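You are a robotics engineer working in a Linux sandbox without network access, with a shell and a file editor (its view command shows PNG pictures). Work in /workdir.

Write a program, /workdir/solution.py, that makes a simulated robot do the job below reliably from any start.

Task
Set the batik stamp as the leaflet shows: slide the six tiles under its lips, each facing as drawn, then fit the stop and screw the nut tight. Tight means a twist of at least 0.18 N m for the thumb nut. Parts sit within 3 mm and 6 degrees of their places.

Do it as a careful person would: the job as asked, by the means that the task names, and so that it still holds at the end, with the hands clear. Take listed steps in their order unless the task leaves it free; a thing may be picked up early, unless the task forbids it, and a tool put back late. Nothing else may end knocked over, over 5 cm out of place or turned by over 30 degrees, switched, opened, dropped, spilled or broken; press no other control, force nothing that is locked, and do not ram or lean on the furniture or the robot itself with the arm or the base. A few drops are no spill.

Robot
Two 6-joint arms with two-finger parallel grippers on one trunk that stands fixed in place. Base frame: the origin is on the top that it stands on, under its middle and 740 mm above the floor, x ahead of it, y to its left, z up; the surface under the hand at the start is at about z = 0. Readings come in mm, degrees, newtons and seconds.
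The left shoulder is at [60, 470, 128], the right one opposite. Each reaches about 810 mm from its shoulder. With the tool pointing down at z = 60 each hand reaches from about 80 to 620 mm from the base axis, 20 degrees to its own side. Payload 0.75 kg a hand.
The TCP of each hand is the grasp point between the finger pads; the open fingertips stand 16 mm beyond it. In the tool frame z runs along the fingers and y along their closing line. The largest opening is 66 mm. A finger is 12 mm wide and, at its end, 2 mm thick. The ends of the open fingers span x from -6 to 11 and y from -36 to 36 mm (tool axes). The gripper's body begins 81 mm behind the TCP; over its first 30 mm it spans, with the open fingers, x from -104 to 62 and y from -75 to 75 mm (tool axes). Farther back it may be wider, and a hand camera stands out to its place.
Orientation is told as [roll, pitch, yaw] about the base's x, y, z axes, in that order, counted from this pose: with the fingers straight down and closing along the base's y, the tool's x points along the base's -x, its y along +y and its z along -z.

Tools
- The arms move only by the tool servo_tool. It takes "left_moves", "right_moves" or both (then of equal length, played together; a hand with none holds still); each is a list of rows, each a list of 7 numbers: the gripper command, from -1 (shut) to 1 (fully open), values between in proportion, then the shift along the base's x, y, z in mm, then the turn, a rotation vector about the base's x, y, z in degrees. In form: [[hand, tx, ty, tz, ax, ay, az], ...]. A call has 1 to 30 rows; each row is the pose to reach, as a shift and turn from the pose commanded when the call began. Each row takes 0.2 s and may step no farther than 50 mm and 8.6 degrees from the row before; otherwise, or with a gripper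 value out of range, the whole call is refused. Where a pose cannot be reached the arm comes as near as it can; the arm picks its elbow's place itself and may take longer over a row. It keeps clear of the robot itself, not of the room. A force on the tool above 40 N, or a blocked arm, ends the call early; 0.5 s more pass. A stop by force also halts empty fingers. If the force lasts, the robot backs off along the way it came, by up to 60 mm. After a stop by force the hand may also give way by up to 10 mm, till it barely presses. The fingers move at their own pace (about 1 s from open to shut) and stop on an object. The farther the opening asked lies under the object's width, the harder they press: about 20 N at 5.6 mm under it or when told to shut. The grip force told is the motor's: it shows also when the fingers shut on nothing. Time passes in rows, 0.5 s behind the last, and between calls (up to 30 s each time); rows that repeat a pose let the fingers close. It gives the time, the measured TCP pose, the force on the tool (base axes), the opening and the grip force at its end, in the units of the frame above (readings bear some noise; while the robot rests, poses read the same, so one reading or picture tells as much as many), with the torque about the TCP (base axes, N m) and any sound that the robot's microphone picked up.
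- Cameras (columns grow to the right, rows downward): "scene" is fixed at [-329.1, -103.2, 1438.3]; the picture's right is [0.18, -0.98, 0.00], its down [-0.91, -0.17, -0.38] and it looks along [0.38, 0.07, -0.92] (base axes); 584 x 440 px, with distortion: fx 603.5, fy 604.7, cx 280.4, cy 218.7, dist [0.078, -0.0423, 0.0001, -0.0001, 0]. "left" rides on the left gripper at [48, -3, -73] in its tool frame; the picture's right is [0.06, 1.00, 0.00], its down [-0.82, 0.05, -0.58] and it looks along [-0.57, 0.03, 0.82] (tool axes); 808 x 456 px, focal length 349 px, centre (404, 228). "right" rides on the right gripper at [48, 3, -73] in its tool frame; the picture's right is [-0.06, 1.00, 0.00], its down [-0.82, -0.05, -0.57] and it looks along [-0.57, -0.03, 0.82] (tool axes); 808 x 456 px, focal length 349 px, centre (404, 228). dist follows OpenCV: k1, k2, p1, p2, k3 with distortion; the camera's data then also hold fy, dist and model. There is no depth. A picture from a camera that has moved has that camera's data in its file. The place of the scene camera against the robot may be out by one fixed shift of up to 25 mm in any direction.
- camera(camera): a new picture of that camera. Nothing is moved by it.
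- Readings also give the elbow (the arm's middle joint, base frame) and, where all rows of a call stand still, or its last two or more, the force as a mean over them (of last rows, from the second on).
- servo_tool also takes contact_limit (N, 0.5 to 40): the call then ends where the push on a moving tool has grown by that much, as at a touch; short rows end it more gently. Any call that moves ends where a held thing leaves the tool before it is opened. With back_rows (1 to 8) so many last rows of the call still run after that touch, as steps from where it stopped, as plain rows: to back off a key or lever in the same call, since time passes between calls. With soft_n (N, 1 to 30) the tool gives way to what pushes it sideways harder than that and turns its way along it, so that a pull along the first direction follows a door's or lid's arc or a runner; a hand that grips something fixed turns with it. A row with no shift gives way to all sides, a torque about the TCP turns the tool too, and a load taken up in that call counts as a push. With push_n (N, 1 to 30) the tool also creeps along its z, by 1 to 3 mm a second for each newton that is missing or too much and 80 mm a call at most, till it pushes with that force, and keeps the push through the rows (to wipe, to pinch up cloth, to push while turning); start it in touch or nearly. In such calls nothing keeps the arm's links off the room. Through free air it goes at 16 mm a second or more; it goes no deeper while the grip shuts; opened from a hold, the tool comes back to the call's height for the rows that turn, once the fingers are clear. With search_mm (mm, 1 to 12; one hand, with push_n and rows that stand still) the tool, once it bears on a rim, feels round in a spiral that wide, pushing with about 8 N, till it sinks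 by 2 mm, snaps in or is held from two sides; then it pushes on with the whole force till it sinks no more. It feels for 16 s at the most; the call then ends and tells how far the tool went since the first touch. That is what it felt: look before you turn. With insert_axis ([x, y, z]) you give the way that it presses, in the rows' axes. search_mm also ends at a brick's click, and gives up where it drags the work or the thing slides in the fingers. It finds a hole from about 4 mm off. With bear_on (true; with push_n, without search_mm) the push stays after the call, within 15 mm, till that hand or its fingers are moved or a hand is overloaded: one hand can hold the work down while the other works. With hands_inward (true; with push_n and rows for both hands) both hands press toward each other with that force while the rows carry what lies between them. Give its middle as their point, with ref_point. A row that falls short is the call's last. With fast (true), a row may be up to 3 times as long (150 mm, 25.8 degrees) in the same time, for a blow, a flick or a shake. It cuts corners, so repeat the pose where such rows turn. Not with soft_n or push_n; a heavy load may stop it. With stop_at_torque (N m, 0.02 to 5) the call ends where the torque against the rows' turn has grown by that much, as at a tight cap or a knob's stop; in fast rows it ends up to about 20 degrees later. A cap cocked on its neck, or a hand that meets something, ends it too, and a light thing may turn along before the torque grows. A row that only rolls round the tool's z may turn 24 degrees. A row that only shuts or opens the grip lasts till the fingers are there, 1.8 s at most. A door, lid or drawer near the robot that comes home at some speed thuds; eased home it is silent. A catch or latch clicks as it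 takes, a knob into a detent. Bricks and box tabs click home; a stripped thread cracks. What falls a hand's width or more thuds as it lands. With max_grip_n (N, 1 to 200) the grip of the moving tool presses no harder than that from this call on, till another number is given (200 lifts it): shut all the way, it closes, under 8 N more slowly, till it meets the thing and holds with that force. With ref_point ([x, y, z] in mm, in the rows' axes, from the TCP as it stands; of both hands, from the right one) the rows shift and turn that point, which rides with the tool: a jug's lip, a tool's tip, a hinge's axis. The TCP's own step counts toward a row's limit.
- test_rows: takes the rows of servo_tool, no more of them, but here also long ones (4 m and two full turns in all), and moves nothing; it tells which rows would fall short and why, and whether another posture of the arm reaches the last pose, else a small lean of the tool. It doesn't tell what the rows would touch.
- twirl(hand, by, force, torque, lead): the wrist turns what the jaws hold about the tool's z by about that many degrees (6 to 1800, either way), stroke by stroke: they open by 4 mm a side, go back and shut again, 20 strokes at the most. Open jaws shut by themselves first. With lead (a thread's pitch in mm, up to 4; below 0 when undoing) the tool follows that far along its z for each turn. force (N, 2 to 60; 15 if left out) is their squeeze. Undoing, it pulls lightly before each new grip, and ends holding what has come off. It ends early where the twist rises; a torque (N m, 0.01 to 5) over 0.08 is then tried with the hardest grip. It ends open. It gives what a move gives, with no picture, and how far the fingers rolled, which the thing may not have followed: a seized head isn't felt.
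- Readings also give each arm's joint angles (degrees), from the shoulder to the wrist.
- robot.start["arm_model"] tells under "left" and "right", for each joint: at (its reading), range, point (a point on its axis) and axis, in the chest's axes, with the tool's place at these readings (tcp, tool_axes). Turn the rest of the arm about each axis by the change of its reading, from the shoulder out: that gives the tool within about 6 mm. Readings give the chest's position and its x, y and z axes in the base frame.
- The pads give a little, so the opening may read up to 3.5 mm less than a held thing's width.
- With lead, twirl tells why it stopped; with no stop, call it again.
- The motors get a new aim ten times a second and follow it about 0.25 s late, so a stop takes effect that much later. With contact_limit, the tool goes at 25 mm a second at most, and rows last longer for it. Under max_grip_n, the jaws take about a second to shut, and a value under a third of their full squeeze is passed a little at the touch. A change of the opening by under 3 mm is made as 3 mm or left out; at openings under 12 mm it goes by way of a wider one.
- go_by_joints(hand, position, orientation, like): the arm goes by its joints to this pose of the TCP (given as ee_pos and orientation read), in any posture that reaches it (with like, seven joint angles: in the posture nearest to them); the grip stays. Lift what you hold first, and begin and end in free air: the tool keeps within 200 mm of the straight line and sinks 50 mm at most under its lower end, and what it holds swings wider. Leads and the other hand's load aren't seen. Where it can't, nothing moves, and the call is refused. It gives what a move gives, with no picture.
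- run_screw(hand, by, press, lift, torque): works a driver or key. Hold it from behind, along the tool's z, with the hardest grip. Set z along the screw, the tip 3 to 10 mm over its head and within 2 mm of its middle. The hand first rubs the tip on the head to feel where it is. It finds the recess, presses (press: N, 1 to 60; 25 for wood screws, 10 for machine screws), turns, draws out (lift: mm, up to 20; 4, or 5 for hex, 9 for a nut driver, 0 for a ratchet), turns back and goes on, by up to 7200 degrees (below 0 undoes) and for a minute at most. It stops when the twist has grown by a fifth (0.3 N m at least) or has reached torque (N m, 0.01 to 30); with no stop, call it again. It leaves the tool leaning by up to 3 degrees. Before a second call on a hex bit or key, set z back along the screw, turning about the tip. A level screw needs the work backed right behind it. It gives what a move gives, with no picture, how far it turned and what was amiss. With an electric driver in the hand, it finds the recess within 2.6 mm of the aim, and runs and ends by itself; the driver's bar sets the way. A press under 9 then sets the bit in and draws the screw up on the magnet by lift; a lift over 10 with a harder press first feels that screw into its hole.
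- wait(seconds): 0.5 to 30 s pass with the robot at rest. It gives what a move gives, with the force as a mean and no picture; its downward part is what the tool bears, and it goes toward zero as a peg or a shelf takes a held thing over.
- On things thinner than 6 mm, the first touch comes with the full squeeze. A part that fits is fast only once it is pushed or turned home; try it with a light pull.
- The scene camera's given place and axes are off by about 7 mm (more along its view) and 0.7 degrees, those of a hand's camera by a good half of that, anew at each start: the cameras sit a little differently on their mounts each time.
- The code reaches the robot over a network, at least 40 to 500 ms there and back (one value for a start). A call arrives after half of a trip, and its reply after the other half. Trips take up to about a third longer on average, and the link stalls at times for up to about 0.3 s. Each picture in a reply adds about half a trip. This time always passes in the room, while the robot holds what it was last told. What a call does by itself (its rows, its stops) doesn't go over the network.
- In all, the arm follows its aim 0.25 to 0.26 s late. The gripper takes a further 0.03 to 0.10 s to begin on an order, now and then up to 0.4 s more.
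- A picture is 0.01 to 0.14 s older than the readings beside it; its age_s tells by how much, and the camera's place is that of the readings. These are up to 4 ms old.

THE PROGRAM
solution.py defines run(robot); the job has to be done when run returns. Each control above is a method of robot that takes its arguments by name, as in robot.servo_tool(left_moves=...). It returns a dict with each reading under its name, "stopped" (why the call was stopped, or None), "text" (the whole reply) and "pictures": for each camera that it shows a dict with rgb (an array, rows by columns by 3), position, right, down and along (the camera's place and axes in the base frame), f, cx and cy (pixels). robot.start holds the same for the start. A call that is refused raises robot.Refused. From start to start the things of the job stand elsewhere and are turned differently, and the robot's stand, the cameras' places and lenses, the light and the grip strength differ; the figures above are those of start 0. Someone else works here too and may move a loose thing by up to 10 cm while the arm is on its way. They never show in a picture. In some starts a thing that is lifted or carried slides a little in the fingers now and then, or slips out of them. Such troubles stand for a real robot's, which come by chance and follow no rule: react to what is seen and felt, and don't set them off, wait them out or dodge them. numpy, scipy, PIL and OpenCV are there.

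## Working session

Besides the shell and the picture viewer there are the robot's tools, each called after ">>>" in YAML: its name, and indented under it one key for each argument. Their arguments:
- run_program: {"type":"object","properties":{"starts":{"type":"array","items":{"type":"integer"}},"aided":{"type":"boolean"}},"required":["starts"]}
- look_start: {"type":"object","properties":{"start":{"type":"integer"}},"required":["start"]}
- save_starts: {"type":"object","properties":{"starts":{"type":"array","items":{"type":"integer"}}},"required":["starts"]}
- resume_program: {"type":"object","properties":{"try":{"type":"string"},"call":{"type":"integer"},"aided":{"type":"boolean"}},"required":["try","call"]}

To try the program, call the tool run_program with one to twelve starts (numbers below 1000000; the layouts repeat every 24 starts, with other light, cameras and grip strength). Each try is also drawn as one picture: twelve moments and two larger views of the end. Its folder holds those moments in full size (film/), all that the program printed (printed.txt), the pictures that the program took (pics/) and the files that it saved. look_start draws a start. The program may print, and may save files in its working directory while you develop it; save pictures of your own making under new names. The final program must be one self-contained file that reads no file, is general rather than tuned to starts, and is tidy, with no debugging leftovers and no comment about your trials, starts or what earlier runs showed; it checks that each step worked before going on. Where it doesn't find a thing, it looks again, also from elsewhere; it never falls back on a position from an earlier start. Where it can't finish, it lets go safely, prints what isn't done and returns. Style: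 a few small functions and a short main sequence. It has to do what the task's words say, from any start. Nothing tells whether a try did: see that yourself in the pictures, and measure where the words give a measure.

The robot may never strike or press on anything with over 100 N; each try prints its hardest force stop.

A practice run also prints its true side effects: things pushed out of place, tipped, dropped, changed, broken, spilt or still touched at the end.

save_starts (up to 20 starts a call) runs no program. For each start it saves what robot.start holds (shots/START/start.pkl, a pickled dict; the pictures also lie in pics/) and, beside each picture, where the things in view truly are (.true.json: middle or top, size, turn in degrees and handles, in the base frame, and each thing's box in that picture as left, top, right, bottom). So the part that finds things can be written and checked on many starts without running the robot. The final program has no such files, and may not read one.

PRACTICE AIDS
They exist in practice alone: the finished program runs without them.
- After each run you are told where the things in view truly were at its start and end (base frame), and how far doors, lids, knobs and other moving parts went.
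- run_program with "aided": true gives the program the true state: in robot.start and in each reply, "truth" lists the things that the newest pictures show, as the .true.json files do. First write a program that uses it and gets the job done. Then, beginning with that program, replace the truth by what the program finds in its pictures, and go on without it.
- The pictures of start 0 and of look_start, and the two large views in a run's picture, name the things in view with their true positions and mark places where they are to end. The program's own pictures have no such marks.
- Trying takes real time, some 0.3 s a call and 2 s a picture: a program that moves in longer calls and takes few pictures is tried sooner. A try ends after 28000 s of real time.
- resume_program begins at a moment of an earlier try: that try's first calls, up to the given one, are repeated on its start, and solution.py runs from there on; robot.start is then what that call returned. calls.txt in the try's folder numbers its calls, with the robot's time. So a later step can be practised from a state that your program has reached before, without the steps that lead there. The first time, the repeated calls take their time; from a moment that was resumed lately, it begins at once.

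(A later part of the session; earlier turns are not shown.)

```bash
cd /workdir; ls; ls src dev; wc -l src/*; cat build.py
```

```text
body.pkl
build.py
cams.pkl
crop.py
dev
ed.py
fobs.pkl
layouts.pkl
lib.py
mont.py
old
ov.py
pics
resume.py
runs
scams.pkl
shots
show.py
sim.py
sim2.py
solution.py
src
start0
summ.py
t1.py
t10.py
t11.py
t12.py
t13.py
t14.py
t15.py
t16.py
t17.py
t18.py
t19.py
t2.py
t20.py
t21.py
t22.py
t23.py
t24.py
t25.py
t26.py
t27.py
t3.py
t4.py
t5.py
t6.py
t7.py
t8.py
t9.py
v
zo.py
dev:
_resume.py
creep.py
mishap.py
nut1.py
probe.py
survey.py
trace.py

src:
a_geom.py
b_shapes.py
c_view.py
d_arm.py
e_bench.py
f_plan.py
g_look.py
h_job.py
  105 src/a_geom.py
  169 src/b_shapes.py
  182 src/c_view.py
  160 src/d_arm.py
  114 src/e_bench.py
  193 src/f_plan.py
  254 src/g_look.py
  309 src/h_job.py
 1486 total
# build.py [dev files...] : concatenates src/[a-y]_*.py and the given dev files into solution.py
import sys,glob
parts=sorted(glob.glob('src/[a-y]_*.py'))+sys.argv[1:]
open('solution.py','w').write('\n'.join(open(f).read() for f in parts))
import py_compile; py_compile.compile('solution.py',cfile='/tmp/x.pyc',doraise=True)
```

```bash
cd /workdir; cat src/a_geom.py src/d_arm.py src/e_bench.py
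```

```text
"""Sets the batik stamp: six tiles under the lips, then the stop, then the thumb nut.

The hand cameras measure the stamp, the fingers and each part by fitting their outlines. These
measurements also calibrate the arms. Lengths are in mm, poses are 4 x 4 matrices.
"""
import functools
import itertools
from dataclasses import dataclass, replace

import cv2
import numpy as np
from numpy.linalg import inv, norm
from scipy.spatial.transform import Rotation

# Heights over the table and places along the stamp, from its middle toward the stud.
FLOOR, RAIL_TOP, STOP_TOP, THREAD_TOP, STUD_TOP = 67.0, 71.0, 76.5, 81.5, 87.0
END_WALL, SEAT, ENTRY, STUD = -117.0, 48.0, 83.0, 105.0
TILE, HOLE = 30.0, 12.0
TABLE = np.array([[-100, -590], [620, 590]])    # the corners of the robot's work area
SHOULDER = {"left": np.array([60.0, 470.0, 128.0]), "right": np.array([60.0, -470.0, 128.0])}
UPPER_ARM, CRANK, FOREARM, HAND, TIP = np.hypot(60, 300), np.arctan2(60, 300), 300.0, 199.8, 16.0
LIMITS = np.array([[-170, -100, 24, -170, 13, -173], [170, 68, 172, 170, 121, 173]])


class Failed(Exception):
    """A step did not work."""


# ---------------------------------------------------------------- poses and kinematics

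def shift(x=0.0, y=0.0, z=0.0):
    pose = np.eye(4)
    pose[:3, 3] = x, y, z
    return pose


def turn(axis, degrees):
    pose = np.eye(4)
    i, j = {"x": (1, 2), "y": (2, 0), "z": (0, 1)}[axis]
    c, s = np.cos(np.radians(degrees)), np.sin(np.radians(degrees))
    pose[i, i], pose[i, j], pose[j, i], pose[j, j] = c, -s, s, c
    return pose


def flat(x, y, yaw, z=0.0):
    return shift(x, y, z) @ turn("z", yaw)


def yaw_of(pose):
    return np.degrees(np.arctan2(pose[1, 0], pose[0, 0]))


def apply(pose, points):
    return np.asarray(points, float) @ pose[:3, :3].T + pose[:3, 3]


def as_pose(step):
    """The pose of a shift and a rotation vector in degrees."""
    pose = shift(*step[:3])
    pose[:3, :3] = cv2.Rodrigues(np.radians(step[3:]))[0]
    return pose


def as_step(pose):
    return np.r_[pose[:3, 3], Rotation.from_matrix(pose[:3, :3]).as_rotvec(degrees=True)]


DOWN = turn("y", 180)


def links(side, q):
    """The elbow's, the wrist's and the tool's pose at joint angles q."""
    upper = shift(*SHOULDER[side]) @ turn("z", q[0]) @ turn("y", q[1])
    elbow = upper @ shift(UPPER_ARM * np.sin(CRANK), 0, UPPER_ARM * np.cos(CRANK)) @ turn("y", q[2])
    wrist = elbow @ shift(z=FOREARM) @ turn("z", q[3]) @ turn("y", q[4])
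    return elbow, wrist, wrist @ turn("z", q[5]) @ shift(z=HAND)


def forward(side, q):
    return links(side, q)[2]


def inverse(side, pose):
    """The joint angles, elbow up, that give a tool pose; NaN where it is out of reach."""
    wrist = apply(pose, (0, 0, -HAND)) - SHOULDER[side]
    far = norm(wrist)
    if not 60 < far < UPPER_ARM + FOREARM:
        return np.full(6, np.nan)
    waist = np.arctan2(wrist[1], wrist[0])
    lift = np.arccos((UPPER_ARM**2 + far**2 - FOREARM**2) / (2 * UPPER_ARM * far))
    bend = np.arccos((UPPER_ARM**2 + FOREARM**2 - far**2) / (2 * UPPER_ARM * FOREARM))
    q = np.degrees([waist, np.arctan2(norm(wrist[:2]), wrist[2]) - lift - CRANK, np.pi - bend + CRANK])
    m = (turn("z", q[0]) @ turn("y", q[1] + q[2])).T @ pose
    return np.r_[q, np.degrees([np.arctan2(m[1, 2], m[0, 2]), np.arccos(np.clip(m[2, 2], -1, 1)),
                                np.arctan2(m[2, 1], -m[2, 0])])]


def within_limits(q, margin=0.0):
    return (q > LIMITS[0] + margin).all() and (q < LIMITS[1] - margin).all()


def slopes(function, x, step=1e-3):
    """The Jacobian of a function at x."""
    here = function(x)
    return np.array([function(x + step * unit) - here for unit in np.eye(len(x))]).T / step

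# ---------------------------------------------------------------- the arms

# By friction a joint moves only once its aim leads it by about this many degrees.
PLAY = np.array([0.2, 0.8, 0.4, 0.2, 0.35, 0.25])
STRIDE = 32    # mm in a row
# The sets of joints for a small correction, those that move most finely first.
JOINT_SETS = sorted((list(joints) for count in range(1, 7) for joints in itertools.combinations(range(6), count)),
                    key=lambda joints: np.array([4, 9, 6, 1.5, 2, 1])[joints].sum())


def between(side, a, b, mm):
    """Joint postures from a to b, close enough to be rows."""
    poses = [forward(side, q) for q in np.linspace(a, b, 7)]
    steps = np.array([as_step(inv(one) @ two) for one, two in zip(poses, poses[1:])])
    count = 6 * max(norm(steps[:, :3], axis=1).max() / mm, norm(steps[:, 3:], axis=1).max() / 7.8)
    return list(np.linspace(a, b, int(count) + 2)[1:])


class Arm:
    """One arm with its calibration. It learns the lead that each joint's aim needs as it moves."""

    def __init__(self, robot, side, offsets):
        self.robot, self.side, self.offsets = robot, side, offsets
        self.take(robot.start)
        self.aim, self.sag, self.play = self.read, np.zeros(6), PLAY
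        self.mount = inv(self.pose) @ View(robot.start["pictures"][side]).pose
        self.jaw, self.kind, self.held, self.tried = 1.0, None, None, []
        self.home = self.aloft(-25 if side == "left" else 25)

    @property
    def q(self):
        return self.read + self.offsets

    @property
    def pose(self):
        return forward(self.side, self.q)

    @property
    def holding(self):
        return bool(self.kind) and abs(self.gap - self.kind.span(inv(self.held)) + 1) < 4

    def bears_down(self, newtons=6):
        return self.reply[self.side + "_force"][2] > newtons

    @property
    def twist(self):
        """The torque with which the hand turns about its z."""
        return -self.pose[:3, 2] @ self.reply[self.side + "_moment"]

    def take(self, reply):
        pose = shift(*reply[self.side + "_ee_pos"])
        pose[:3, :3] = Rotation.from_euler("xyz", reply[self.side + "_orientation"], degrees=True).as_matrix()
        self.read, self.reply = inverse(self.side, pose @ DOWN), reply
        self.gap = reply[self.side + "_finger_gap"]

    def picture(self):
        """A picture at rest, placed by the arm's readings and its calibration."""
        self.take(self.robot.wait(seconds=0.5))
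        view = View(self.robot.camera(camera=self.side)["pictures"][self.side])
        view.pose = self.pose @ self.mount
        return view

    def send(self, aims, mm=STRIDE, **watch):
        """Moves the commanded pose through these joint aims. Tells whether a watched torque stopped it."""
        rows = [row for a, b in zip([self.aim, *aims], aims) for row in between(self.side, a, b, mm)]
        for first in range(0, len(rows), 22):
            start, moves = forward(self.side, self.aim), []
            for aim in rows[first:first + 22]:
                pose = forward(self.side, aim)
                moves.append([self.jaw, *(pose - start)[:3, 3].tolist(), *as_step(pose @ inv(start))[3:].tolist()])
            self.take(self.robot.servo_tool(**{self.side + "_moves": moves}, **watch))
            self.aim, stopped = aim, self.reply["stopped"]
            short = as_step(inv(forward(self.side, aim - self.sag)) @ forward(self.side, self.read))
            if stopped or norm(short[:3]) > 35 or norm(short[3:]) > 10:
                self.aim = self.read + self.sag * (not stopped)
                if watch and "torque" in str(stopped):
                    return True
                raise Failed(f"the {self.side} arm did not get there ({stopped or 'it fell short'})")
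        return False

    def drive(self, stops, mm=STRIDE, relax=True):
        """Goes through joint postures, leading each joint the way it is to move. Gives the last ways."""
        stops, aims = [self.read] + [q - self.offsets for q in stops], []
        for a, b in zip(stops, stops[1:]):
            way = np.sign(b - a) * (abs(b - a) > 0.02)
            aims += [q + self.sag + way * self.play for q in (a, b)]
        self.send(aims + [aims[-1]] * 2 + [stops[-1] + self.sag] * relax, mm)
        return way

    def move(self, *stops, mm=STRIDE):
        """Drives through free air and learns from how far each joint fell short."""
        small = abs(stops[-1] - [self.q, *stops][-2]) < 2
        way = self.drive(stops, mm)
        short = (stops[-1] - self.q) * np.where(small, 0.8, 1)
        lead = self.sag + way * self.play + short
        self.play = np.clip(self.play + small * way * short / 2, 0.3 * PLAY, 2 * PLAY)
        self.sag = np.clip(lead - way * self.play, -2, 2)
        self.aim = self.aim + self.sag - (lead - way * self.play)

    def relax(self):
        """Stops pressing on whatever the hand touches."""
        self.send([self.read + self.sag])

    def settle(self, goal, tolerance, tries=8):
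        """Brings the tool or what it holds to a pose, within a tolerance in that pose's axes."""
        held = np.eye(4) if self.held is None else self.held

        def miss(q):
            return as_step(inv(goal) @ forward(self.side, q) @ held) / tolerance

        for _ in range(tries):
            now, slope = miss(self.q), slopes(miss, self.q)
            if abs(now).max() < 1:
                break
            for joints in JOINT_SETS:
                step = np.zeros(6)
                step[joints] = np.linalg.lstsq(slope[:, joints], -now, rcond=None)[0]
                if abs(now + slope @ step).max() < 0.65 and abs(step).max() < 3:
                    break
            self.move(self.q + step)
            if self.bears_down(15):
                break
        return abs(miss(self.q)).max() < 1

    def nodded(self, q, rise):
        """The posture in which the shoulder alone has raised the tool from q."""
        out = norm(forward(self.side, q)[:2, 3] - SHOULDER[self.side][:2])
        return q - np.eye(6)[1] * np.degrees(rise / out)

    def roll(self, angle, **watch):
        """Turns the last joint alone to an angle."""
        return self.send([np.r_[self.aim[:5], angle - self.offsets[5]]] * 3, **watch)

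    def set_gap(self, gap):
        self.jaw = float(np.clip(gap / 33 - 1, -1, 1))
        self.send([self.aim])

    def posture(self, pose):
        q = inverse(self.side, pose)
        if not within_limits(q):
            raise Failed(f"the {self.side} arm can't reach a pose")
        return q

    def aloft(self, waist, out=150):
        """A posture high over everything, with the camera looking outward."""
        return inverse(self.side, flat(*SHOULDER[self.side][:2], waist) @ shift(out, 0, 335) @ DOWN)

    def find_fingers(self, views):
        """Corrects the camera's mount by where it sees the open fingers."""
        offsets = itertools.product((0, -5, 5), (0, -5, 5), (0, -7, 7, -14, 14))
        guesses, fits = [shift(*offset) @ inv(self.mount) for offset in offsets], []
        for view in views:
            fits.append(view.best_fit(FINGERS, guesses, (8, 8, 8, 0.3, 0.3, 0.3), anchored=True))
            if fits[-1].share > 0.88:
                break
        fit = max(fits, key=lambda fit: fit.share)
        if fit.share < 0.7:
            raise Failed(f"the {self.side} camera does not show its fingers")
        self.mount = inv(fit.pose)

# ---------------------------------------------------------------- what stands on the table

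@dataclass(eq=False)
class Part:
    kind: Kind
    pose: np.ndarray
    vague: float = 300          # about the distance from which it was seen
    upright: bool = True        # if not, it has fallen over toward the pose's x

    def apart(self, point):
        return norm(self.pose[:2, 3] - point[:2])


class Bench:
    """The arms, the stamp, the leaflet and the loose parts, as far as they are known."""

    def __init__(self, robot):
        self.robot = robot
        # A Kalman filter's state: each arm's joint offsets, then the stamp's x, y and yaw.
        self.state = np.zeros(15)
        self.doubt = np.diag(np.square([1.2, 1.2, 1.5, 2.5, 2.5, 3] * 2 + [20, 20, 3]))
        self.arms = [Arm(robot, "left", self.state[:6]), Arm(robot, "right", self.state[6:12])]
        self.leaflet = shift(z=-1000)    # no obstacle until it is found
        self.parts, self.tiles_set = [], 0

    @property
    def stamp(self):
        return flat(*self.state[12:])

    def calibrate(self, arm, fit, stamp=True):
        """Learns from a sighting of the stamp, or of a part that stands somewhere on the table."""
        own = slice(0, 6) if arm.side == "left" else slice(6, 12)

        def miss(state):
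            seen = forward(arm.side, arm.read + state[own]) @ arm.mount @ fit.pose
            return as_step(inv(seen) @ (flat(*state[12:]) if stamp else flat(*seen[:2, 3], yaw_of(seen))))

        floor = (0.4, 0.4, 0.5, 0.3, 0.15, 0.1) if stamp else (99, 99, 1.5, 1, 1, 99)
        state = self.state.copy()
        for _ in range(3):
            slope = slopes(miss, state)
            noise = inv(fit.info + 1e-4 * np.eye(6)) + np.diag(np.square(floor))
            noise += 0.01 * slope[:, own] @ slope[:, own].T
            gain = self.doubt @ slope.T @ inv(slope @ self.doubt @ slope.T + noise)
            state = self.state - gain @ (miss(state) + slope @ (self.state - state))
        self.state[:] = state
        self.doubt = self.doubt - gain @ slope @ self.doubt

    def fixtures(self):
        """The things that stand still, as boxes: pose, half sizes, radius of the upright edges."""
        stamp, row = self.stamp, TILE * self.tiles_set / 2
        boxes = [(stamp @ shift(z=10), (139, 47, 10), 0), (stamp @ shift(z=37), (126, 28, 37), 0),
                 (stamp @ shift(STUD, 0, 77), (3, 3, 10), 3),
                 *((stamp @ shift(x, 0, 33), (27, 39, 33), 0) for x in (-110, 110)),
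                 (shift(z=65), (48, 48, 65), 48), (shift(z=90) @ turn("y", -16) @ shift(z=240), (38, 38, 270), 38),
                 (self.leaflet @ LEAFLET_FACE @ shift(y=148), (220, 156, 7), 0),
                 (self.leaflet @ LEAFLET_BACK @ shift(y=135), (220, 142, 10), 0)]
        boxes += [(shift(*shoulder[:2], 85), (100, 100, 85), 100) for shoulder in SHOULDER.values()]
        return boxes + [(stamp @ shift(SEAT + TILE / 2 - row, 0, 82), (row, 15, 14), 0)] * (row > 0)

    def obstacles(self, but=()):
        """A function that tells how far points are from all that is on the table but some parts."""
        boxes = self.fixtures()
        for part in self.parts:
            radius, height = 0.92 * norm(part.kind.half[:2]), part.kind.half[2]
            middle = apply(part.pose, (0, 0, height))
            boxes += [(shift(*middle), (radius, radius, height), radius)] * (part not in but)
        poses, half, radius = (np.array(column, float) for column in zip(*boxes))
        into = inv(poses)

        def distance(points):
            over = abs(points @ into[:, :3, :3].swapaxes(1, 2) + into[:, None, :3, 3]) - half[:, None]
            side = np.hypot(*np.maximum(over[..., :2] + radius[:, None, None], 0).T).T - radius[:, None]
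            return np.hypot(np.maximum(side, 0), np.maximum(over[..., 2], 0)).min(0)

        return distance

    def in_the_clear(self, eye, points):
        """Which points no fixture hides from an eye."""
        boxes = [(pose, np.subtract(half, (radius / 2, radius / 2, 0))) for pose, half, radius in self.fixtures()]
        return ~hidden(eye, np.array(points), boxes)

    def blockers(self, view):
        """Where the row of tiles and after it the stop may be, as boxes in a camera's frame."""
        half = (SEAT + TILE / 2 - END_WALL) / 2
        boxes = [(shift(END_WALL + half, 0, 82), (half + 1, 16, 15))] * (self.tiles_set > 0)
        boxes += [(shift(STUD - HOLE, 0, FLOOR + 5), STOP.half)] * (self.tiles_set == len(DESIGN))
        return [(inv(view.pose) @ self.stamp @ pose, half) for pose, half in boxes]

    def notice(self, view, missing=None):
        """Brings the list of loose parts up to date with a picture. A missing kind may lie upside down."""
        eye = view.pose[:3, 3]
        bare = cv2.erode(((view.value > 110) & (view.sat < 0.2)).astype(np.uint8), np.ones((5, 5), np.uint8))
        for part in list(self.parts):
            middle = apply(part.pose, (0, 0, part.kind.half[2]))
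            if view.lookup(bare, view.where(middle)) and self.in_the_clear(eye, [middle])[0]:
                self.parts.remove(part)
        for kind in KINDS:
            for spot, vague in view.blobs(kind, upended=kind is missing):
                on_table = (TABLE[0] - 20 < spot[:2]).all() and (spot[:2] < TABLE[1]).all()
                if on_table and self.in_the_clear(eye, [spot])[0]:
                    self.add(Part(kind, shift(*spot[:2]), vague))

    def add(self, part):
        """Lists a part, unless one at the same place was seen better."""
        same = [old for old in self.parts if old.apart(part.pose[:, 3]) < 29]
        if all(part.vague <= old.vague for old in same):
            self.parts = [old for old in self.parts if old not in same] + [part]

    def forget(self, part, radius, kinds=()):
        """Strikes from the list all of a part's kind, and of other kinds, that is so near to it."""
        kinds = (part.kind, *kinds)
        self.parts = [old for old in self.parts if old.kind not in kinds or old.apart(part.pose[:, 3]) > radius]
```

```bash
cd /workdir; cat src/f_plan.py src/g_look.py
```

```text
# ---------------------------------------------------------------- planning

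HOVER, SPARE, RELAY = 42, 15, 35    # height before a grasp, spare opening, effort of a regrasp
TILTS = (0, 10, -10, 20, -20, 32, -32)


@dataclass
class Plan:
    """An arm takes a part by a grasp to a goal: into the stamp, or to a spot for a regrasp."""
    arm: Arm
    grasp: np.ndarray
    goal: np.ndarray
    final: bool
    effort: float


NO_PLAN = Plan(None, None, None, False, np.inf)


def easiest(plans):
    return min([NO_PLAN, *plans], key=lambda plan: plan.effort)


def grasps(kind, yaws, tilts, places=(0,)):
    """Tool poses in a part's frame: at places along its x, turned by yaws, leaning by tilts."""
    pads = shift(0 if kind is NUT else -3, 0, -12)
    return [flat(x * (yaw % 180 == 0), 0, yaw, kind.grip_at + 4 + abs(tilt) / 12)
            @ turn("y", -tilt if yaw >= 180 else tilt) @ DOWN @ pads
            for x in places for yaw in yaws for tilt in tilts]


def opening(kind, grasp):
    return min(66, kind.span(grasp) + SPARE)


def room(arm, q, gap, distance, load=()):
    """How far the arm and points that it carries stay from the obstacles in posture q."""
    elbow, wrist, tool = links(arm.side, q)
    hand = apply(tool, np.vstack([hand_points(round(gap)), *load]))
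    clear = distance(np.vstack([np.linspace(elbow[:3, 3], wrist[:3, 3], 8), hand]))
    return min(clear[:8].min() - 45, clear[8:].min(), hand[:, 2].min() + 10)


def effort(arm, kind, pose, grasp, distance):
    """How awkward it is to come down to a part's pose with a grasp; infinite where that can't be done."""
    low = inverse(arm.side, pose @ grasp)
    if not within_limits(low, 6):
        return np.inf
    high = inverse(arm.side, shift(z=HOVER) @ pose @ grasp)
    if not within_limits(high, 4):
        return np.inf
    in_stamp = abs(pose[2, 3] - FLOOR) < 12    # there the fingers come close to the rails by design
    way = (low + (high - low) * in_stamp / 3, (low + high) / 2, high)
    clear = min(room(arm, q, opening(kind, grasp), distance) for q in way)
    tilt = np.degrees(np.arccos(np.clip(-(pose @ grasp)[2, 2], -1, 1)))
    awkward = max(0, 12 - clear) ** 2 / 2 + max(0, 55 - low[2]) + abs(low[5]) / 40 + tilt / 3
    awkward += sum(40 * (abs(q - low).max() < 6) for q in arm.tried)
    return awkward if clear > 2 else np.inf


def ways_to_set(bench, kind, place):
    """The arms and grasps with which a part can be brought to its place in the stamp.

    The fingers close across the channel. The camera sees most from the side of the stud, and
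    from the last tile on it has to be there.
    """
    distance, plans = bench.obstacles(but=bench.parts), []
    across = grasps(kind, (0, 180), TILTS[:5], (HOLE, HOLE / 2) if kind is STOP else (0,))
    across = grasps(kind, range(0, 360, 30), (0,)) if kind is NUT else across
    for arm, grasp, yaw in itertools.product(bench.arms, across, range(0, 360, kind.alike)):
        goal = place @ turn("z", yaw)
        poor_view = (goal @ grasp)[0, 0] < 0.9
        if not poor_view or bench.tiles_set < len(DESIGN) - 1:
            path = [goal] + [shift(SEAT - ENTRY + 6) @ goal] * (kind in TILES)
            cost = max(effort(arm, kind, bench.stamp @ at, grasp, distance) for at in path)
            plans.append(Plan(arm, grasp, goal, True, 2 * cost + 15 * poor_view))
    return plans


def ways_to_put(bench, part, arm, grasp, lean):
    """The plans by which an arm with this grasp can put a part on the table, leaning so."""
    distance = bench.obstacles(but=[part])
    goals = [flat(*spot, yaw) @ lean for spot in free_spots(bench, part, [arm], distance)[:24:2]
             for yaw in range(0, 360, 30)]
    return [Plan(arm, grasp, goal, False, effort(arm, part.kind, goal, grasp, distance) + count / 30)
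            for count, goal in enumerate(goals)]


def ways_to_right(bench, part):
    """The arms and grasps with which a fallen part can be tipped most of the way back."""
    tipped = shift(-part.kind.half[2]) @ turn("y", -70) @ shift(part.kind.half[2])
    return [easiest(ways_to_put(bench, part, arm, grasp, tipped))
            for arm in bench.arms for grasp in grasps(part.kind, (0, 180), (25, 35, 45))]


def hazard(point):
    """How bad it is to lose a part here: the worse, the higher it is and the nearer to the table's edge."""
    inside = min(*(point[:2] - TABLE[0]), *(TABLE[1] - point[:2]))
    return point[2] / 60 + 40 * np.exp(-max(inside, 0) / (10 + 0.4 * max(point[2], 0)))


def free_spots(bench, part, arms, distance):
    """Spots on the table for a regrasp, the roomiest, safest and easiest to reach first."""
    spots = np.mgrid[-40:540:30, -420:421:30, 9:10].reshape(3, -1).T.astype(float)
    clear = np.minimum(distance(spots), distance(spots + (0, 0, 18)))
    reach = np.array([norm(spots[:, :2] - SHOULDER[arm.side][:2], axis=1) for arm in arms]).max(0)
    merit = np.minimum(clear, 85) - 0.5 * np.maximum(reach - 530, 0) - 0.04 * norm(spots - part.pose[:3, 3], axis=1)
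    overhead = spots + (0, 0, 130)
    merit -= [3 * hazard(point) for point in overhead]
    merit += sum(50 * bench.in_the_clear(apply(end, (0, 0, 140)), overhead) for end in (part.pose, bench.stamp))
    usable = (clear > 34) & (reach < 690)
    return spots[usable][np.argsort(-merit[usable]), :2]


def plan_for(bench, part, settings):
    """The easiest next move that brings a part toward its place."""
    distance = bench.obstacles(but=[part])
    settings = [plan for plan in settings if plan.effort < np.inf]

    def taking(plans, pose):
        return [replace(plan, effort=plan.effort + effort(plan.arm, part.kind, pose, plan.grasp, distance))
                for plan in plans]

    best = easiest(taking(settings, part.pose))
    if best.effort < easiest(settings).effort + RELAY:
        return best
    apart = 180 if not part.upright else 30 if part.kind is NUT else 90
    loose = grasps(part.kind, range(0, 360, apart), TILTS, (0, HOLE, -HOLE) if part.kind is STOP else (0,))
    any_way = [Plan(arm, grasp, None, False, RELAY) for arm in bench.arms for grasp in loose]
    picks = sorted((plan for plan in taking(any_way, part.pose) if plan.effort < np.inf), key=lambda plan: plan.effort)
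    setter = easiest(settings).arm
    if not picks or not setter:
        return best
    onward = [sorted(settings, key=lambda plan: plan.effort)[:10]]
    if all(pick.arm is not setter for pick in picks):
        onward.append([replace(plan, effort=4 * RELAY) for plan in any_way if plan.arm is setter])
    for seconds in onward:
        for count, spot in enumerate(free_spots(bench, part, (picks[0].arm, setter), distance)[:40]):
            for pose in (flat(*spot, yaw) for yaw in range(0, 360 if apart > 30 else 30, 15)):
                second = easiest(taking(seconds, pose)).effort + count / 2
                if second + picks[0].effort < best.effort:
                    first = easiest(taking(picks[:16], pose))
                    best = easiest([best, replace(first, goal=pose, effort=first.effort + second)])
            if best.effort < picks[0].effort + seconds[0].effort + 10 + 3 * count:
                return best
    return best


def raised(arm, q, height, out):
    """The posture with the tool at least so high and at most so far out from the shoulder."""
    pose = forward(arm.side, q)
    away = pose[:2, 3] - SHOULDER[arm.side][:2]
    return inverse(arm.side, shift(*away * min(0, out / norm(away) - 1), max(0, height - pose[2, 3])) @ pose)


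def route(bench, arm, goal):
    """Postures that lead to a goal posture by a short way with room to spare, and with a load by a low one."""
    distance, gap = bench.obstacles(), max(arm.gap, 33 * (arm.jaw + 1))
    load = [apply(arm.held @ shift(z=arm.kind.half[2]), np.multiply(corner, arm.kind.half))
            for corner in itertools.product((-1, 1), repeat=3) if arm.kind]

    def clearance(q):
        return room(arm, q, gap, distance, load)

    def upward(q):
        vias = [raised(arm, q, *how) for how in ((0, 999), (105, 999), (105, 330), (150, 540), (230, 470), (335, 300))]
        return [via for via in vias if within_limits(via)] + [np.r_[arm.aloft(q[0], 250)[:5], q[5]]]

    def ways_out(q):
        """Ways up from a posture; from a tight spot also such that begin with a step aside."""
        steps = [flat(0, 0, yaw) @ flat(55, 0, -yaw, 20) for yaw in range(0, 360, 45) if load or clearance(q) < 15]
        asides = filter(within_limits, (inverse(arm.side, step @ forward(arm.side, q)) for step in steps))
        asides = sorted(asides, key=lambda aside: -clearance(aside) - 2 * clearance((aside + q) / 2))[:1]
        return [[via] for via in upward(q)] + [[aside, via] for aside in asides for via in upward(aside)]

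    def legs(stops):
        return [q for a, b in zip([arm.q, *stops], stops) for q in between(arm.side, a, b, 22)]

    best, least = None, np.inf
    options = [[*up, *down[::-1], goal] for up, down in itertools.product(ways_out(arm.q), ways_out(goal))]
    for stops, path in sorted(((stops, legs(stops)) for stops in options), key=lambda pair: len(pair[1])):
        cost = len(path) + sum(hazard(apply(forward(arm.side, q), load[0])) for q in path if load)
        for count, q in enumerate(path):
            if cost < least:
                clear = clearance(q)
                touching = 200 if count < 2 else np.inf
                cost += max(0, 24 - clear) ** 2 / 40 + max(0, 12 - clear) ** 2 if clear > 1 else touching
        if cost < least:
            best, least = stops, cost
    if not best:
        raise Failed(f"no free way for the {arm.side} arm")
    return [b for a, b in zip([arm.q, *best], best) if abs(b - a).max() > 0.01] or [goal]

# ---------------------------------------------------------------- looking

SWEEPS = ((150, -5), (320, 10), (240, -20))    # how far out the hand swings, and from which bearing on


def park(bench, arm):
    if abs(arm.q - arm.home).max() > 8:
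        arm.move(*route(bench, arm, arm.home))


def withdraw(bench):
    for arm in bench.arms:
        park(bench, arm)


def go(bench, arm, q):
    """Takes an arm to a posture, with the other one out of the way."""
    park(bench, bench.arms[arm is bench.arms[0]])
    arm.move(*route(bench, arm, q))


def bearing(arm, point):
    x, y = point[:2] - SHOULDER[arm.side][:2]
    return np.degrees(np.arctan2(y, x))


def swing(arm, out=150, first=-5):
    """Swings an arm over its side of the table and yields a picture at each stop."""
    for waist in range(first, 135, 33):
        arm.move(arm.aloft(waist if arm.side == "right" else -waist, out))
        yield arm.picture()
    arm.move(arm.home)


def look_round(bench, *how):
    """Pictures of the whole table, from both hands."""
    withdraw(bench)
    return [view for arm in bench.arms for view in swing(arm, *how)]


def sweep(bench, missing, *how):
    """Looks for loose parts all over the table."""
    for view in look_round(bench, *how):
        bench.notice(view, missing)


def rough_stamp(bench, scene):
    """The stamp's rough pose, from the scene camera or else from the hands."""
    found = []
    for views in ([scene], *map(swing, bench.arms)):
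        found += [view.locate(stamp_probes(), view.orange()) for view in views]
        pose, score = max(found, key=lambda pair: pair[1])
        if score > 0.6:
            break
    if score < 0.3:
        raise Failed("the stamp was not found")
    return pose


def find_leaflet(bench, scene):
    """Places the leaflet by its best sightings, and gives the hands' pictures.

    The scene camera counts only where it also shows the stamp, which tells how far it is off.
    """
    stamp, score = scene.locate(stamp_probes(), scene.orange())
    scene.pose = shift(*(bench.stamp - stamp)[:2, 3]) @ scene.pose
    views = []
    for how in SWEEPS:
        views += look_round(bench, *how)
        found = [view.locate(leaflet_probes(), view.printed()) for view in views + [scene] * int(score > 0.6)]
        best, most = max(found, key=lambda pair: pair[1])
        if most > 0.43:
            mean = np.mean([pose for pose, fit in found if fit > 0.8 * most and abs(pose - best).max() < 50], 0)
            bench.leaflet = flat(*mean[:2, 3], yaw_of(mean))
            return views
    raise Failed("the leaflet was not found")


def sight_stamp(bench, arm, rough):
    """Looks at the whole stamp from above, from several places if need be, and gives the best fit."""
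    far = norm(rough[:2, 3] - SHOULDER[arm.side][:2])
    for aside, short in ((0, 200), (-10, 300), (10, 130), (20, 250), (-20, 180)):
        arm.move(arm.aloft(bearing(arm, rough[:, 3]) + aside, np.clip(far - short, 150, 310)))
        view = arm.picture()
        seen, _ = view.locate(stamp_probes(), view.orange())
        guesses = [inv(view.pose) @ seen @ flat(x, 0, yaw) for x in (-12, 0, 12) for yaw in (0, 180)]
        fit = view.best_fit(STAMP, guesses, (20, 20, 20, 3, 3, 3), (10, 6, 4, 3, 2, 2))
        if fit.share > 0.76 and fit.matched > 290 and norm((seen - rough)[:2, 3]) < 130:
            return fit
    return None


def survey(bench):
    """Finds the stamp, the leaflet and the parts, and calibrates both arms on the stamp."""
    for arm in bench.arms:
        lifted = raised(arm, arm.q, 335, 400)
        arm.move(*[lifted] * int(within_limits(lifted)), arm.aloft(0))
        arm.find_fingers(swing(arm))
    scene = View(bench.robot.camera(camera="scene")["pictures"]["scene"])
    rough, known = rough_stamp(bench, scene), False
    for arm in sorted(bench.arms, key=lambda arm: norm(rough[:2, 3] - SHOULDER[arm.side][:2])):
        fit = sight_stamp(bench, arm, rough)
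        if fit and not known:
            flipped = (inv(rough) @ arm.pose @ arm.mount @ fit.pose)[0, 0] < 0
            bench.state[12:], known = (*rough[:2, 3], yaw_of(rough) + 180 * flipped), True
        if fit:
            bench.calibrate(arm, fit)
        arm.move(arm.home)
    if not known:
        raise Failed("the stamp was not seen clearly")
    for view in find_leaflet(bench, scene):
        bench.notice(view)


def fit_part(view, shapes, places, blockers):
    """The best fit of a part near these poses and not under the table, and whether it is of the first shape."""
    around = [shift(*step) @ place for step in ((0, 0), (7, 0), (-7, 0), (0, 7), (0, -7)) for place in places]
    level, leaning, fits = (10, 10, 6, 0.5, 0.5, 20), [15] * 6, []
    for count, poses, spread in ((1, places, level), (1, around, level), (9, around, level), (9, around, leaning)):
        guesses = [inv(view.pose) @ pose for pose in poses]
        for shape in shapes[:count]:
            fits.append((view.best_fit(shape, guesses, spread, blockers=blockers), shape is shapes[0]))
        fit, upright = max(fits, key=lambda pair: pair[0].score * ((view.pose @ pair[0].pose)[2, 3] > -12))
        if fit.share > 0.72:
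            break
    return fit, upright


def measure(bench, arm, part, any_way):
    """Looks at a loose part and gives it as it lies now, or None if it isn't there."""
    view, kind, level = arm.picture(), part.kind, part.pose[2, 3]
    spot = min((spot for spot, _ in view.blobs(kind, level, any_way) if part.apart(spot) < (70 if any_way else 30)),
               key=part.apart, default=part.pose[:, 3])
    if any_way:
        places = [flat(*spot[:2], yaw, level) for yaw in range(0, 360, 30 if kind is not NUT else 40)]
    else:
        offsets = [(0, 0), (4, 4), (4, -4), (-4, 4), (-4, -4), spot[:2] - part.pose[:2, 3]]
        places = [shift(x, y) @ part.pose for x, y in offsets]
    shapes = [kind.shape] + kind.fallen() * (any_way or not part.upright)
    fit, upright = fit_part(view, shapes, places, bench.blockers(view))
    found, pose = fit.share > 0.55 and fit.matched > 22, view.pose @ fit.pose
    if found and upright and abs(pose[2, 3]) < 12 and pose[2, 2] > 0.998:
        bench.calibrate(arm, fit, stamp=False)
        view.pose = arm.pose @ arm.mount
    bench.forget(part, 1)
    bench.notice(view)
    if not found:
        bench.forget(part, 25)
        return None
    pose = view.pose @ fit.pose
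    if pose[2, 2] > 0.998:
        pose = flat(*pose[:2, 3], yaw_of(pose), pose[2, 3])
    part = Part(kind, pose, upright=upright)
    bench.forget(part, 42)
    bench.add(part)
    return part


def viewpoints(bench, point):
    """Arms and postures from which a hand camera sees a point well, the easiest first."""
    distance, options = bench.obstacles(), []
    for arm, height, yaw, tilt in itertools.product(bench.arms, (115, 170, 240), (0, 45, -45, 90, -90), (0, 18, 36)):
        pose = flat(*point[:2], bearing(arm, point), point[2]) @ turn("y", -tilt) @ flat(0, 0, yaw, height) @ DOWN
        q = inverse(arm.side, pose)
        if within_limits(q, 6) and bench.in_the_clear((pose @ arm.mount)[:3, 3], [point + (0, 0, 8)])[0]:
            cost = height / 10 + abs(yaw) / 10 + tilt / 2 + abs(q - arm.q).max() / 12
            options.append((cost + 3 * max(0, 25 - room(arm, q, 66, distance)), arm, q))
    return [option[1:] for option in sorted(options, key=lambda option: option[0]) if option[0] < 110]


def look_at(bench, part):
    """Takes a close look where a part is thought to be. Gives it as it lies, or None."""
    for arm, q in viewpoints(bench, part.pose[:3, 3])[:1]:
        arm.jaw = 1.0
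        go(bench, arm, q)
        return measure(bench, arm, part, any_way=True)
    bench.forget(part, 1)
    return None


def find(bench, kind, near):
    """A loose part of this kind, first one on the stamp. Searches the table again if there is none."""
    for search in (None, *SWEEPS):
        if search:
            sweep(bench, kind, *search)
        for _ in range(4):
            parts = [part for part in bench.parts if part.kind is kind]
            seen = parts and look_at(bench, min(parts, key=lambda p: p.apart(near) + p.vague / 2 - 20 * p.pose[2, 3]))
            if seen:
                return seen
    raise Failed(f"no {kind.name} was found")


def look_at_held(arm):
    """A picture, from which the pose of the part in the fingers is measured again."""
    view, pads = arm.picture(), shift(3, 0, 10)
    slides = [shift(x, 0, z) for x, z in ((0, 0), (4, 0), (-4, 0), (0, 5))]
    slides += [pads @ turn("y", pivot) @ inv(pads) for pivot in (-24, -12, 12, 24) if arm.kind is not NUT]
    spins = (0, 10, -10) if arm.kind is NUT else (0,)
    guesses = [inv(arm.mount) @ slide @ arm.held @ turn("z", spin) for slide in slides for spin in spins]
    fit = view.best_fit(arm.kind.shape, guesses, (4, 3, 3, 2, 8, 3 + max(spins)), anchored=True)
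    if fit.share < 0.3 or not arm.holding:
        raise Failed(f"the {arm.kind.name} is not in the fingers as it was")
    arm.held = arm.mount @ fit.pose
    return view


def faces_right(arm):
    """Whether the held tile's design looks more as it should than turned round."""
    view = arm.picture()
    pose = inv(arm.mount) @ arm.held
    right, wrong = (view.best_fit(arm.kind.shape, [pose @ turn("z", yaw)], [2] * 6) for yaw in (0, 180))
    return arm.kind.alike == 180 or right.score > wrong.score


def stamp_in(bench, arm, view):
    """The stamp's pose as this arm sees it from close by, past the part that it may hold."""
    blockers = bench.blockers(view)
    if arm.kind:
        x, y, z = arm.kind.half
        blockers += [(inv(arm.mount) @ arm.held @ shift(z=half[2]), np.add(half, 1))
                     for half in ((x, arm.kind.width / 2, z), (x, y, 1.5))]
    for along, across in (((0, 6, -6), (0, 5, -5)), ((0, 6, -6, 12, -12), (0, 2.5, -2.5, 5, -5, 8, -8))):
        guesses = [inv(view.pose) @ bench.stamp @ shift(x, y) for x in along for y in across]
        fit = view.best_fit(MOUTH, guesses, (4, 4, 2, 0.4, 0.4, 1), blockers=blockers, anchored=True)
        if fit.share > 0.75:
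            break
    if fit.share < 0.5 or fit.matched < 25:
        raise Failed("the stamp was not seen from close by")
    bench.calibrate(arm, fit)
    view.pose = arm.pose @ arm.mount
    return view.pose @ fit.pose


def on_stud(view, kind, place):
    """The pose of the stop or the nut, if a picture shows it squarely at this place or lower."""
    guesses = [inv(view.pose) @ place @ flat(0, 0, yaw, z) for z in (0, -5) for yaw in (0, 15)]
    fit = view.best_fit(kind.shape, guesses, (3, 3, 5, 2, 2, 20), anchored=True)
    off = as_step(inv(place) @ view.pose @ fit.pose)
    square = norm(off[3:5]) < 5 and (kind is NUT or abs(off[5]) < 4)
    return view.pose @ fit.pose if fit.share > 0.5 and square and norm(off[:2]) < 6 and off[2] < 2.3 else None


def look_at_stud(bench, kind, place):
    """Looks with the arm that sets the stop or the nut. Gives the arm, and the part's pose if it is on the stud."""
    plan = easiest(ways_to_set(bench, kind, place))
    if plan is NO_PLAN:
        raise Failed("no arm reaches the stud")
    arm = plan.arm
    arm.jaw = opening(kind, plan.grasp) / 33 - 1
    go(bench, arm, arm.posture(bench.stamp @ shift(z=HOVER - 10) @ plan.goal @ plan.grasp))
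    view = arm.picture()
    return arm, on_stud(view, kind, stamp_in(bench, arm, view) @ place)
```

```bash
cd /workdir; cat src/h_job.py
```

```text
# ---------------------------------------------------------------- the job

ROUGH, FINE = np.array([2.5, 2.5, 2.5, 2, 2, 2.5]), np.array([1.5, 1.5, 1, 2, 2, 2.5])
AROUND = [(0, 0), (0, 0), (0.8, 0), (0, 0), (-0.8, 0), (0, -0.7), (0, 0.7), (0, 0), (1.7, 0), (-1.7, 0)]
LEAD_IN, NOD = 4.5, 5.5    # a part enters its place so far above it, and is lowered from so much higher
NUT_GAP = 38
# Twists as read, in N m: the 0.18 asked for plus the joint's friction and noise, and that with a margin.
FIRM, TIGHT = 0.26, 0.32


def lift(arm, height=HOVER):
    arm.move(arm.posture(shift(z=height) @ arm.pose), mm=20)


def lift_part(bench, arm):
    """Lifts the held part. A tile that is under the lips is drawn out first."""
    for extra in (0, 3, 6, 10):
        x, y, z = held_in(bench.stamp, arm)[:3]
        if arm.kind not in TILES or x > ENTRY - 2 or abs(y) > 5 or abs(z - FLOOR) > 2.5:
            return lift(arm)
        push(arm, bench.stamp, ENTRY + extra)
    raise Failed(f"the {arm.kind.name} is stuck under the lips")


def let_go(arm):
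    """Opens the fingers without dragging the part, and rises."""
    arm.relax()
    arm.set_gap(opening(arm.kind, inv(arm.held)))
    arm.kind = arm.held = None
    lift(arm)


def pick_up(bench, part, plan):
    """Takes a loose part. Tells whether it is in the hand."""
    arm, kind = plan.arm, part.kind
    arm.jaw = opening(kind, plan.grasp) / 33 - 1
    for _ in range(3):
        go(bench, arm, arm.posture(shift(z=HOVER) @ part.pose @ plan.grasp))
        seen = measure(bench, arm, part, any_way=False)
        if not seen or seen.upright != part.upright:
            return False
        if part.apart(seen.pose[:, 3]) < 8:
            break
        part = seen
    target = seen.pose @ plan.grasp
    possible = effort(arm, kind, seen.pose, plan.grasp, bench.obstacles(but=[seen])) < np.inf
    arm.tried.append(inverse(arm.side, target))
    if not possible or not arm.settle(shift(z=2 * kind.half[2] - kind.grip_at + 8) @ target, ROUGH):
        return False
    arm.move(arm.posture(target), mm=12)
    arm.settle(target, FINE, tries=3)
    arm.set_gap(0)
    arm.kind, arm.held = kind, inv(arm.pose) @ seen.pose
    if not arm.holding:
        let_go(arm)
        return False
    bench.parts.remove(seen)
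    arm.tried.pop()
    lift_part(bench, arm)
    return True


def put_down(bench, arm, pose):
    """Puts the held part on the table."""
    go(bench, arm, arm.posture(shift(z=HOVER) @ pose @ inv(arm.held)))
    arm.settle(shift(z=10) @ pose, ROUGH)
    if not arm.bears_down(10):
        arm.drive([arm.posture(shift(z=-4) @ pose @ inv(arm.held))], mm=6, relax=False)
    bench.add(Part(arm.kind, shift(*pose[:2, 3])))
    let_go(arm)


def fetch(bench, kind, place):
    """Brings a part of this kind into a hand that can set it, by way of regrasps if need be."""
    settings = ways_to_set(bench, kind, place)
    if easiest(settings) is NO_PLAN:
        raise Failed(f"no arm can bring the {kind.name} to its place")
    near = SHOULDER[easiest(settings).arm.side]
    for _ in range(10):
        part = find(bench, kind, near)
        plan = plan_for(bench, part, settings if part.upright else ways_to_right(bench, part))
        if plan is NO_PLAN:
            bench.forget(part, 90, KINDS)
            raise Failed(f"the {kind.name} can't be grasped")
        if pick_up(bench, part, plan):
            if plan.final:
                return plan
            put_down(bench, plan.arm, plan.goal)
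            near = plan.goal[:, 3]
    raise Failed(f"the {kind.name} could not be picked up")


def hover_over(bench, arm, goal, tolerance):
    """Holds the part where a nod of the shoulder brings it to a goal in the stamp. Gives the stamp's pose."""
    for _ in range(5):
        stamp = stamp_in(bench, arm, look_at_held(arm))
        above = forward(arm.side, arm.nodded(arm.posture(stamp @ goal @ inv(arm.held)), NOD)) @ arm.held
        if (abs(as_step(inv(above) @ arm.pose @ arm.held)) < 1.3 * np.array(tolerance)).all():
            break
        arm.settle(above, tolerance)
    return stamp


def held_in(stamp, arm):
    return as_step(inv(stamp) @ arm.pose @ arm.held)


def press_down(arm, depth):
    """Nods the shoulder until the tool has sunk so far or bears on something."""
    start, level = arm.q, arm.pose[2, 3] - depth
    for extra in (3, 6, 9, 12):
        arm.drive([arm.nodded(start, -depth - extra)], mm=5, relax=False)
        if arm.pose[2, 3] < level + 0.5 or arm.bears_down():
            break


def lower_into(bench, arm, goal, tolerance):
    """Lowers the held part to a snug place in the stamp, lifting and aiming again where it catches."""
    for x, y in AROUND:
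        aim = shift(x, y, LEAD_IN) @ goal
        arm.move(arm.nodded(arm.posture(bench.stamp @ aim @ inv(arm.held)), NOD), mm=10)
        stamp = hover_over(bench, arm, aim, tolerance)
        for _ in range(3):
            press_down(arm, held_in(stamp, arm)[2] - goal[2, 3])
            stamp = stamp_in(bench, arm, look_at_held(arm))
            if held_in(stamp, arm)[2] < goal[2, 3] + 1.2:
                return stamp
            if arm.bears_down():
                break
    raise Failed(f"the {arm.kind.name} does not go in")


def bring(bench, kind, place, above):
    """Fetches a part and holds it so far above its place. Gives the arm and the part's goal."""
    plan = fetch(bench, kind, place)
    arm = plan.arm
    go(bench, arm, arm.posture(bench.stamp @ shift(z=12) @ above @ plan.goal @ inv(arm.held)))
    stamp = stamp_in(bench, arm, look_at_held(arm))
    arm.settle(stamp @ above @ plan.goal, (2, 2, 3, 2, 2, 2))
    return arm, plan.goal


def slide_in(bench, arm, stamp):
    """Slides the seated tile under the lips. The last one pushes the whole row against the end wall."""
    for extra in (0, 4, 10, 18):
        push(arm, stamp, SEAT - extra - 6 * (bench.tiles_set == len(DESIGN) - 1))
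        stamp = stamp_in(bench, arm, look_at_held(arm))
        if held_in(stamp, arm)[0] < SEAT + 1.3:
            return
    raise Failed(f"the {arm.kind.name} does not slide in")


def push(arm, stamp, x):
    """Moves the held tile along the channel to x, bearing lightly on the floor."""
    ways = (0, x - held_in(stamp, arm)[0])
    arm.drive([arm.posture(stamp @ shift(way, 0, -4) @ inv(stamp) @ arm.pose) for way in ways], mm=6, relax=False)


def set_tile(bench, kind, yaw):
    arm, goal = bring(bench, kind, flat(ENTRY, 0, yaw, FLOOR), shift(z=31))
    if not faces_right(arm):
        raise Failed(f"the {kind.name} faces the wrong way")
    stamp = lower_into(bench, arm, goal, (1.2, 0.3, 2, 1.2, 2, 0.8))
    slide_in(bench, arm, stamp)
    bench.tiles_set += 1
    let_go(arm)


def fit_stop(bench):
    place = flat(STUD - HOLE, 0, 0, FLOOR)
    if look_at_stud(bench, STOP, place)[1] is not None:
        return
    arm, goal = bring(bench, STOP, place, shift(-22, 0, 38))
    stamp = stamp_in(bench, arm, look_at_held(arm))
    for height in (35, 25):
        arm.settle(stamp @ shift(3, 0, height) @ goal, (1.5, 1.5, 2, 2, 2, 2))
    stamp = lower_into(bench, arm, shift(0.7, 0, 15) @ goal, (0.5, 0.4, 1.5, 1.2, 1.5, 0.8))
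    arm.drive([arm.posture(stamp @ shift(z=-4) @ goal @ inv(arm.held))], mm=6, relax=False)
    let_go(arm)
    if look_at_stud(bench, STOP, place)[1] is None:
        bench.add(Part(STOP, bench.stamp @ place))
        raise Failed("the stop does not sit between the rails")


def free_roll(bench, arm, way):
    """How far the last joint can turn one way before the hand comes near something."""
    distance, q = bench.obstacles(), arm.posture(shift(z=20) @ arm.pose)
    angle = arm.q[5]
    while abs(angle + 5 * way) < 163 and room(arm, np.r_[q[:5], angle + 5 * way], NUT_GAP, distance) > 15:
        angle += 5 * way
    return angle


def stroke(bench, arm):
    """Turns the gripped nut as far as the hand can and opens the fingers. Gives the greatest twist."""
    last, twist = free_roll(bench, arm, 1), 0.0
    if arm.roll(max(last - 20, arm.q[5]), stop_at_torque=0.12):
        for angle in np.arange(arm.q[5] + 3, min(last, arm.q[5] + 45), 2.5):
            arm.roll(angle)
            twist = max(twist, arm.twist)
            if twist > TIGHT:
                break
    arm.relax()
    arm.set_gap(NUT_GAP)
    return twist


def regrip(bench, arm, place):
    """Turns the open hand back, looks where the nut is now and grips it there."""
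    arm.roll(free_roll(bench, arm, -1))
    nut = on_stud(arm.picture(), NUT, bench.stamp @ place)
    if nut is None:
        raise Failed("the nut is not on the stud")
    arm.settle(round_nut(arm, nut), (1.2, 1.2, 1.2, 2, 2, 30))
    arm.set_gap(0)


def round_nut(arm, nut):
    """The tool's pose for turning the nut, at the hand's present yaw."""
    return flat(*nut[:2, 3], yaw_of(arm.pose @ DOWN), nut[2, 3] + 1) @ grasps(NUT, (0,), (0,))[0]


def tighten(bench, arm, place):
    """Turns the nut stroke by stroke. A weak grip slips on it early, so three firm strokes count as tight too."""
    twists = []
    while max(twists, default=0) < TIGHT and sum(twist > FIRM for twist in twists) < 3:
        if len(twists) > 40:
            raise Failed("the nut does not get tight")
        regrip(bench, arm, place)
        twists.append(stroke(bench, arm))
    lift(arm)


def screw_nut(bench):
    place = flat(STUD, 0, 0, THREAD_TOP)
    arm, nut = look_at_stud(bench, NUT, place)
    if nut is None:
        arm, goal = bring(bench, NUT, place, shift(-16, 0, 24))
        lower_into(bench, arm, goal, (0.5, 0.4, 1.5, 1.2, 1.5, 5))
        press_down(arm, 2)
        arm.kind = arm.held = None
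        stroke(bench, arm)
    else:
        arm.move(arm.posture(round_nut(arm, nut)), mm=12)
    tighten(bench, arm, place)
    if look_at_stud(bench, NUT, flat(STUD, 0, 0, STOP_TOP))[1] is None:
        raise Failed("the nut is tight, but not down on the stop")


def recover(bench):
    """Frees the hands after a mishap, and looks where the part has got to."""
    for arm in bench.arms:
        arm.relax()
        kind = arm.kind
        last = arm.pose @ arm.held if kind else None
        if arm.holding and (kind in TILES or not FLOOR - 3 < last[2, 3] < STUD_TOP - 2):
            lift_part(bench, arm)
            plan = easiest(ways_to_put(bench, Part(kind, last), arm, inv(arm.held), np.eye(4)))
            if plan is NO_PLAN:
                raise Failed(f"there is no spot for the {kind.name}")
            put_down(bench, arm, plan.goal)
        else:
            arm.kind = arm.held = None
            if arm.pose[2, 3] < 125:
                arm.set_gap(arm.gap + 12)
                lift(arm)
            if kind:
                look_for_dropped(bench, kind, last[:3, 3])


def look_for_dropped(bench, kind, point):
    """Looks under the point where a part left the hand: on and beside the stamp, if that is near."""
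    x, y, _ = apply(inv(bench.stamp), point)
    places = [shift(*point[:2])]
    if abs(x) < 190 and abs(y) < 90:
        x = np.clip(x, -110, 110)
        places = [bench.stamp @ shift(x, *yz) for yz in ((0, FLOOR), (65, 0), (-65, 0))] + places
    for place in places:
        seen = look_at(bench, Part(kind, place))
        if seen:
            return
    sweep(bench, kind)


def attempt(bench, step, *details):
    """Does a step of the job, trying again after a mishap. Tells whether it worked."""
    for count in range(8):
        try:
            if count:
                recover(bench)
            step(bench, *details)
            return True
        except (Failed, ValueError, bench.robot.Refused) as why:
            print(f"Trouble in {step.__name__}: {why}")
    return False


def run(robot):
    bench = Bench(robot)
    steps = [("finding the things", survey),
             *((f"tile {n} ({kind.name})", set_tile, kind, yaw) for n, (kind, yaw) in enumerate(DESIGN, 1)),
             ("the stop", fit_stop), ("the nut", screw_nut)]
    while steps and attempt(bench, *steps[0][1:]):
        del steps[0]
    if steps:
        attempt(bench, recover)
        print("Not done:", ", ".join(step[0] for step in steps))
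    attempt(bench, withdraw)
```

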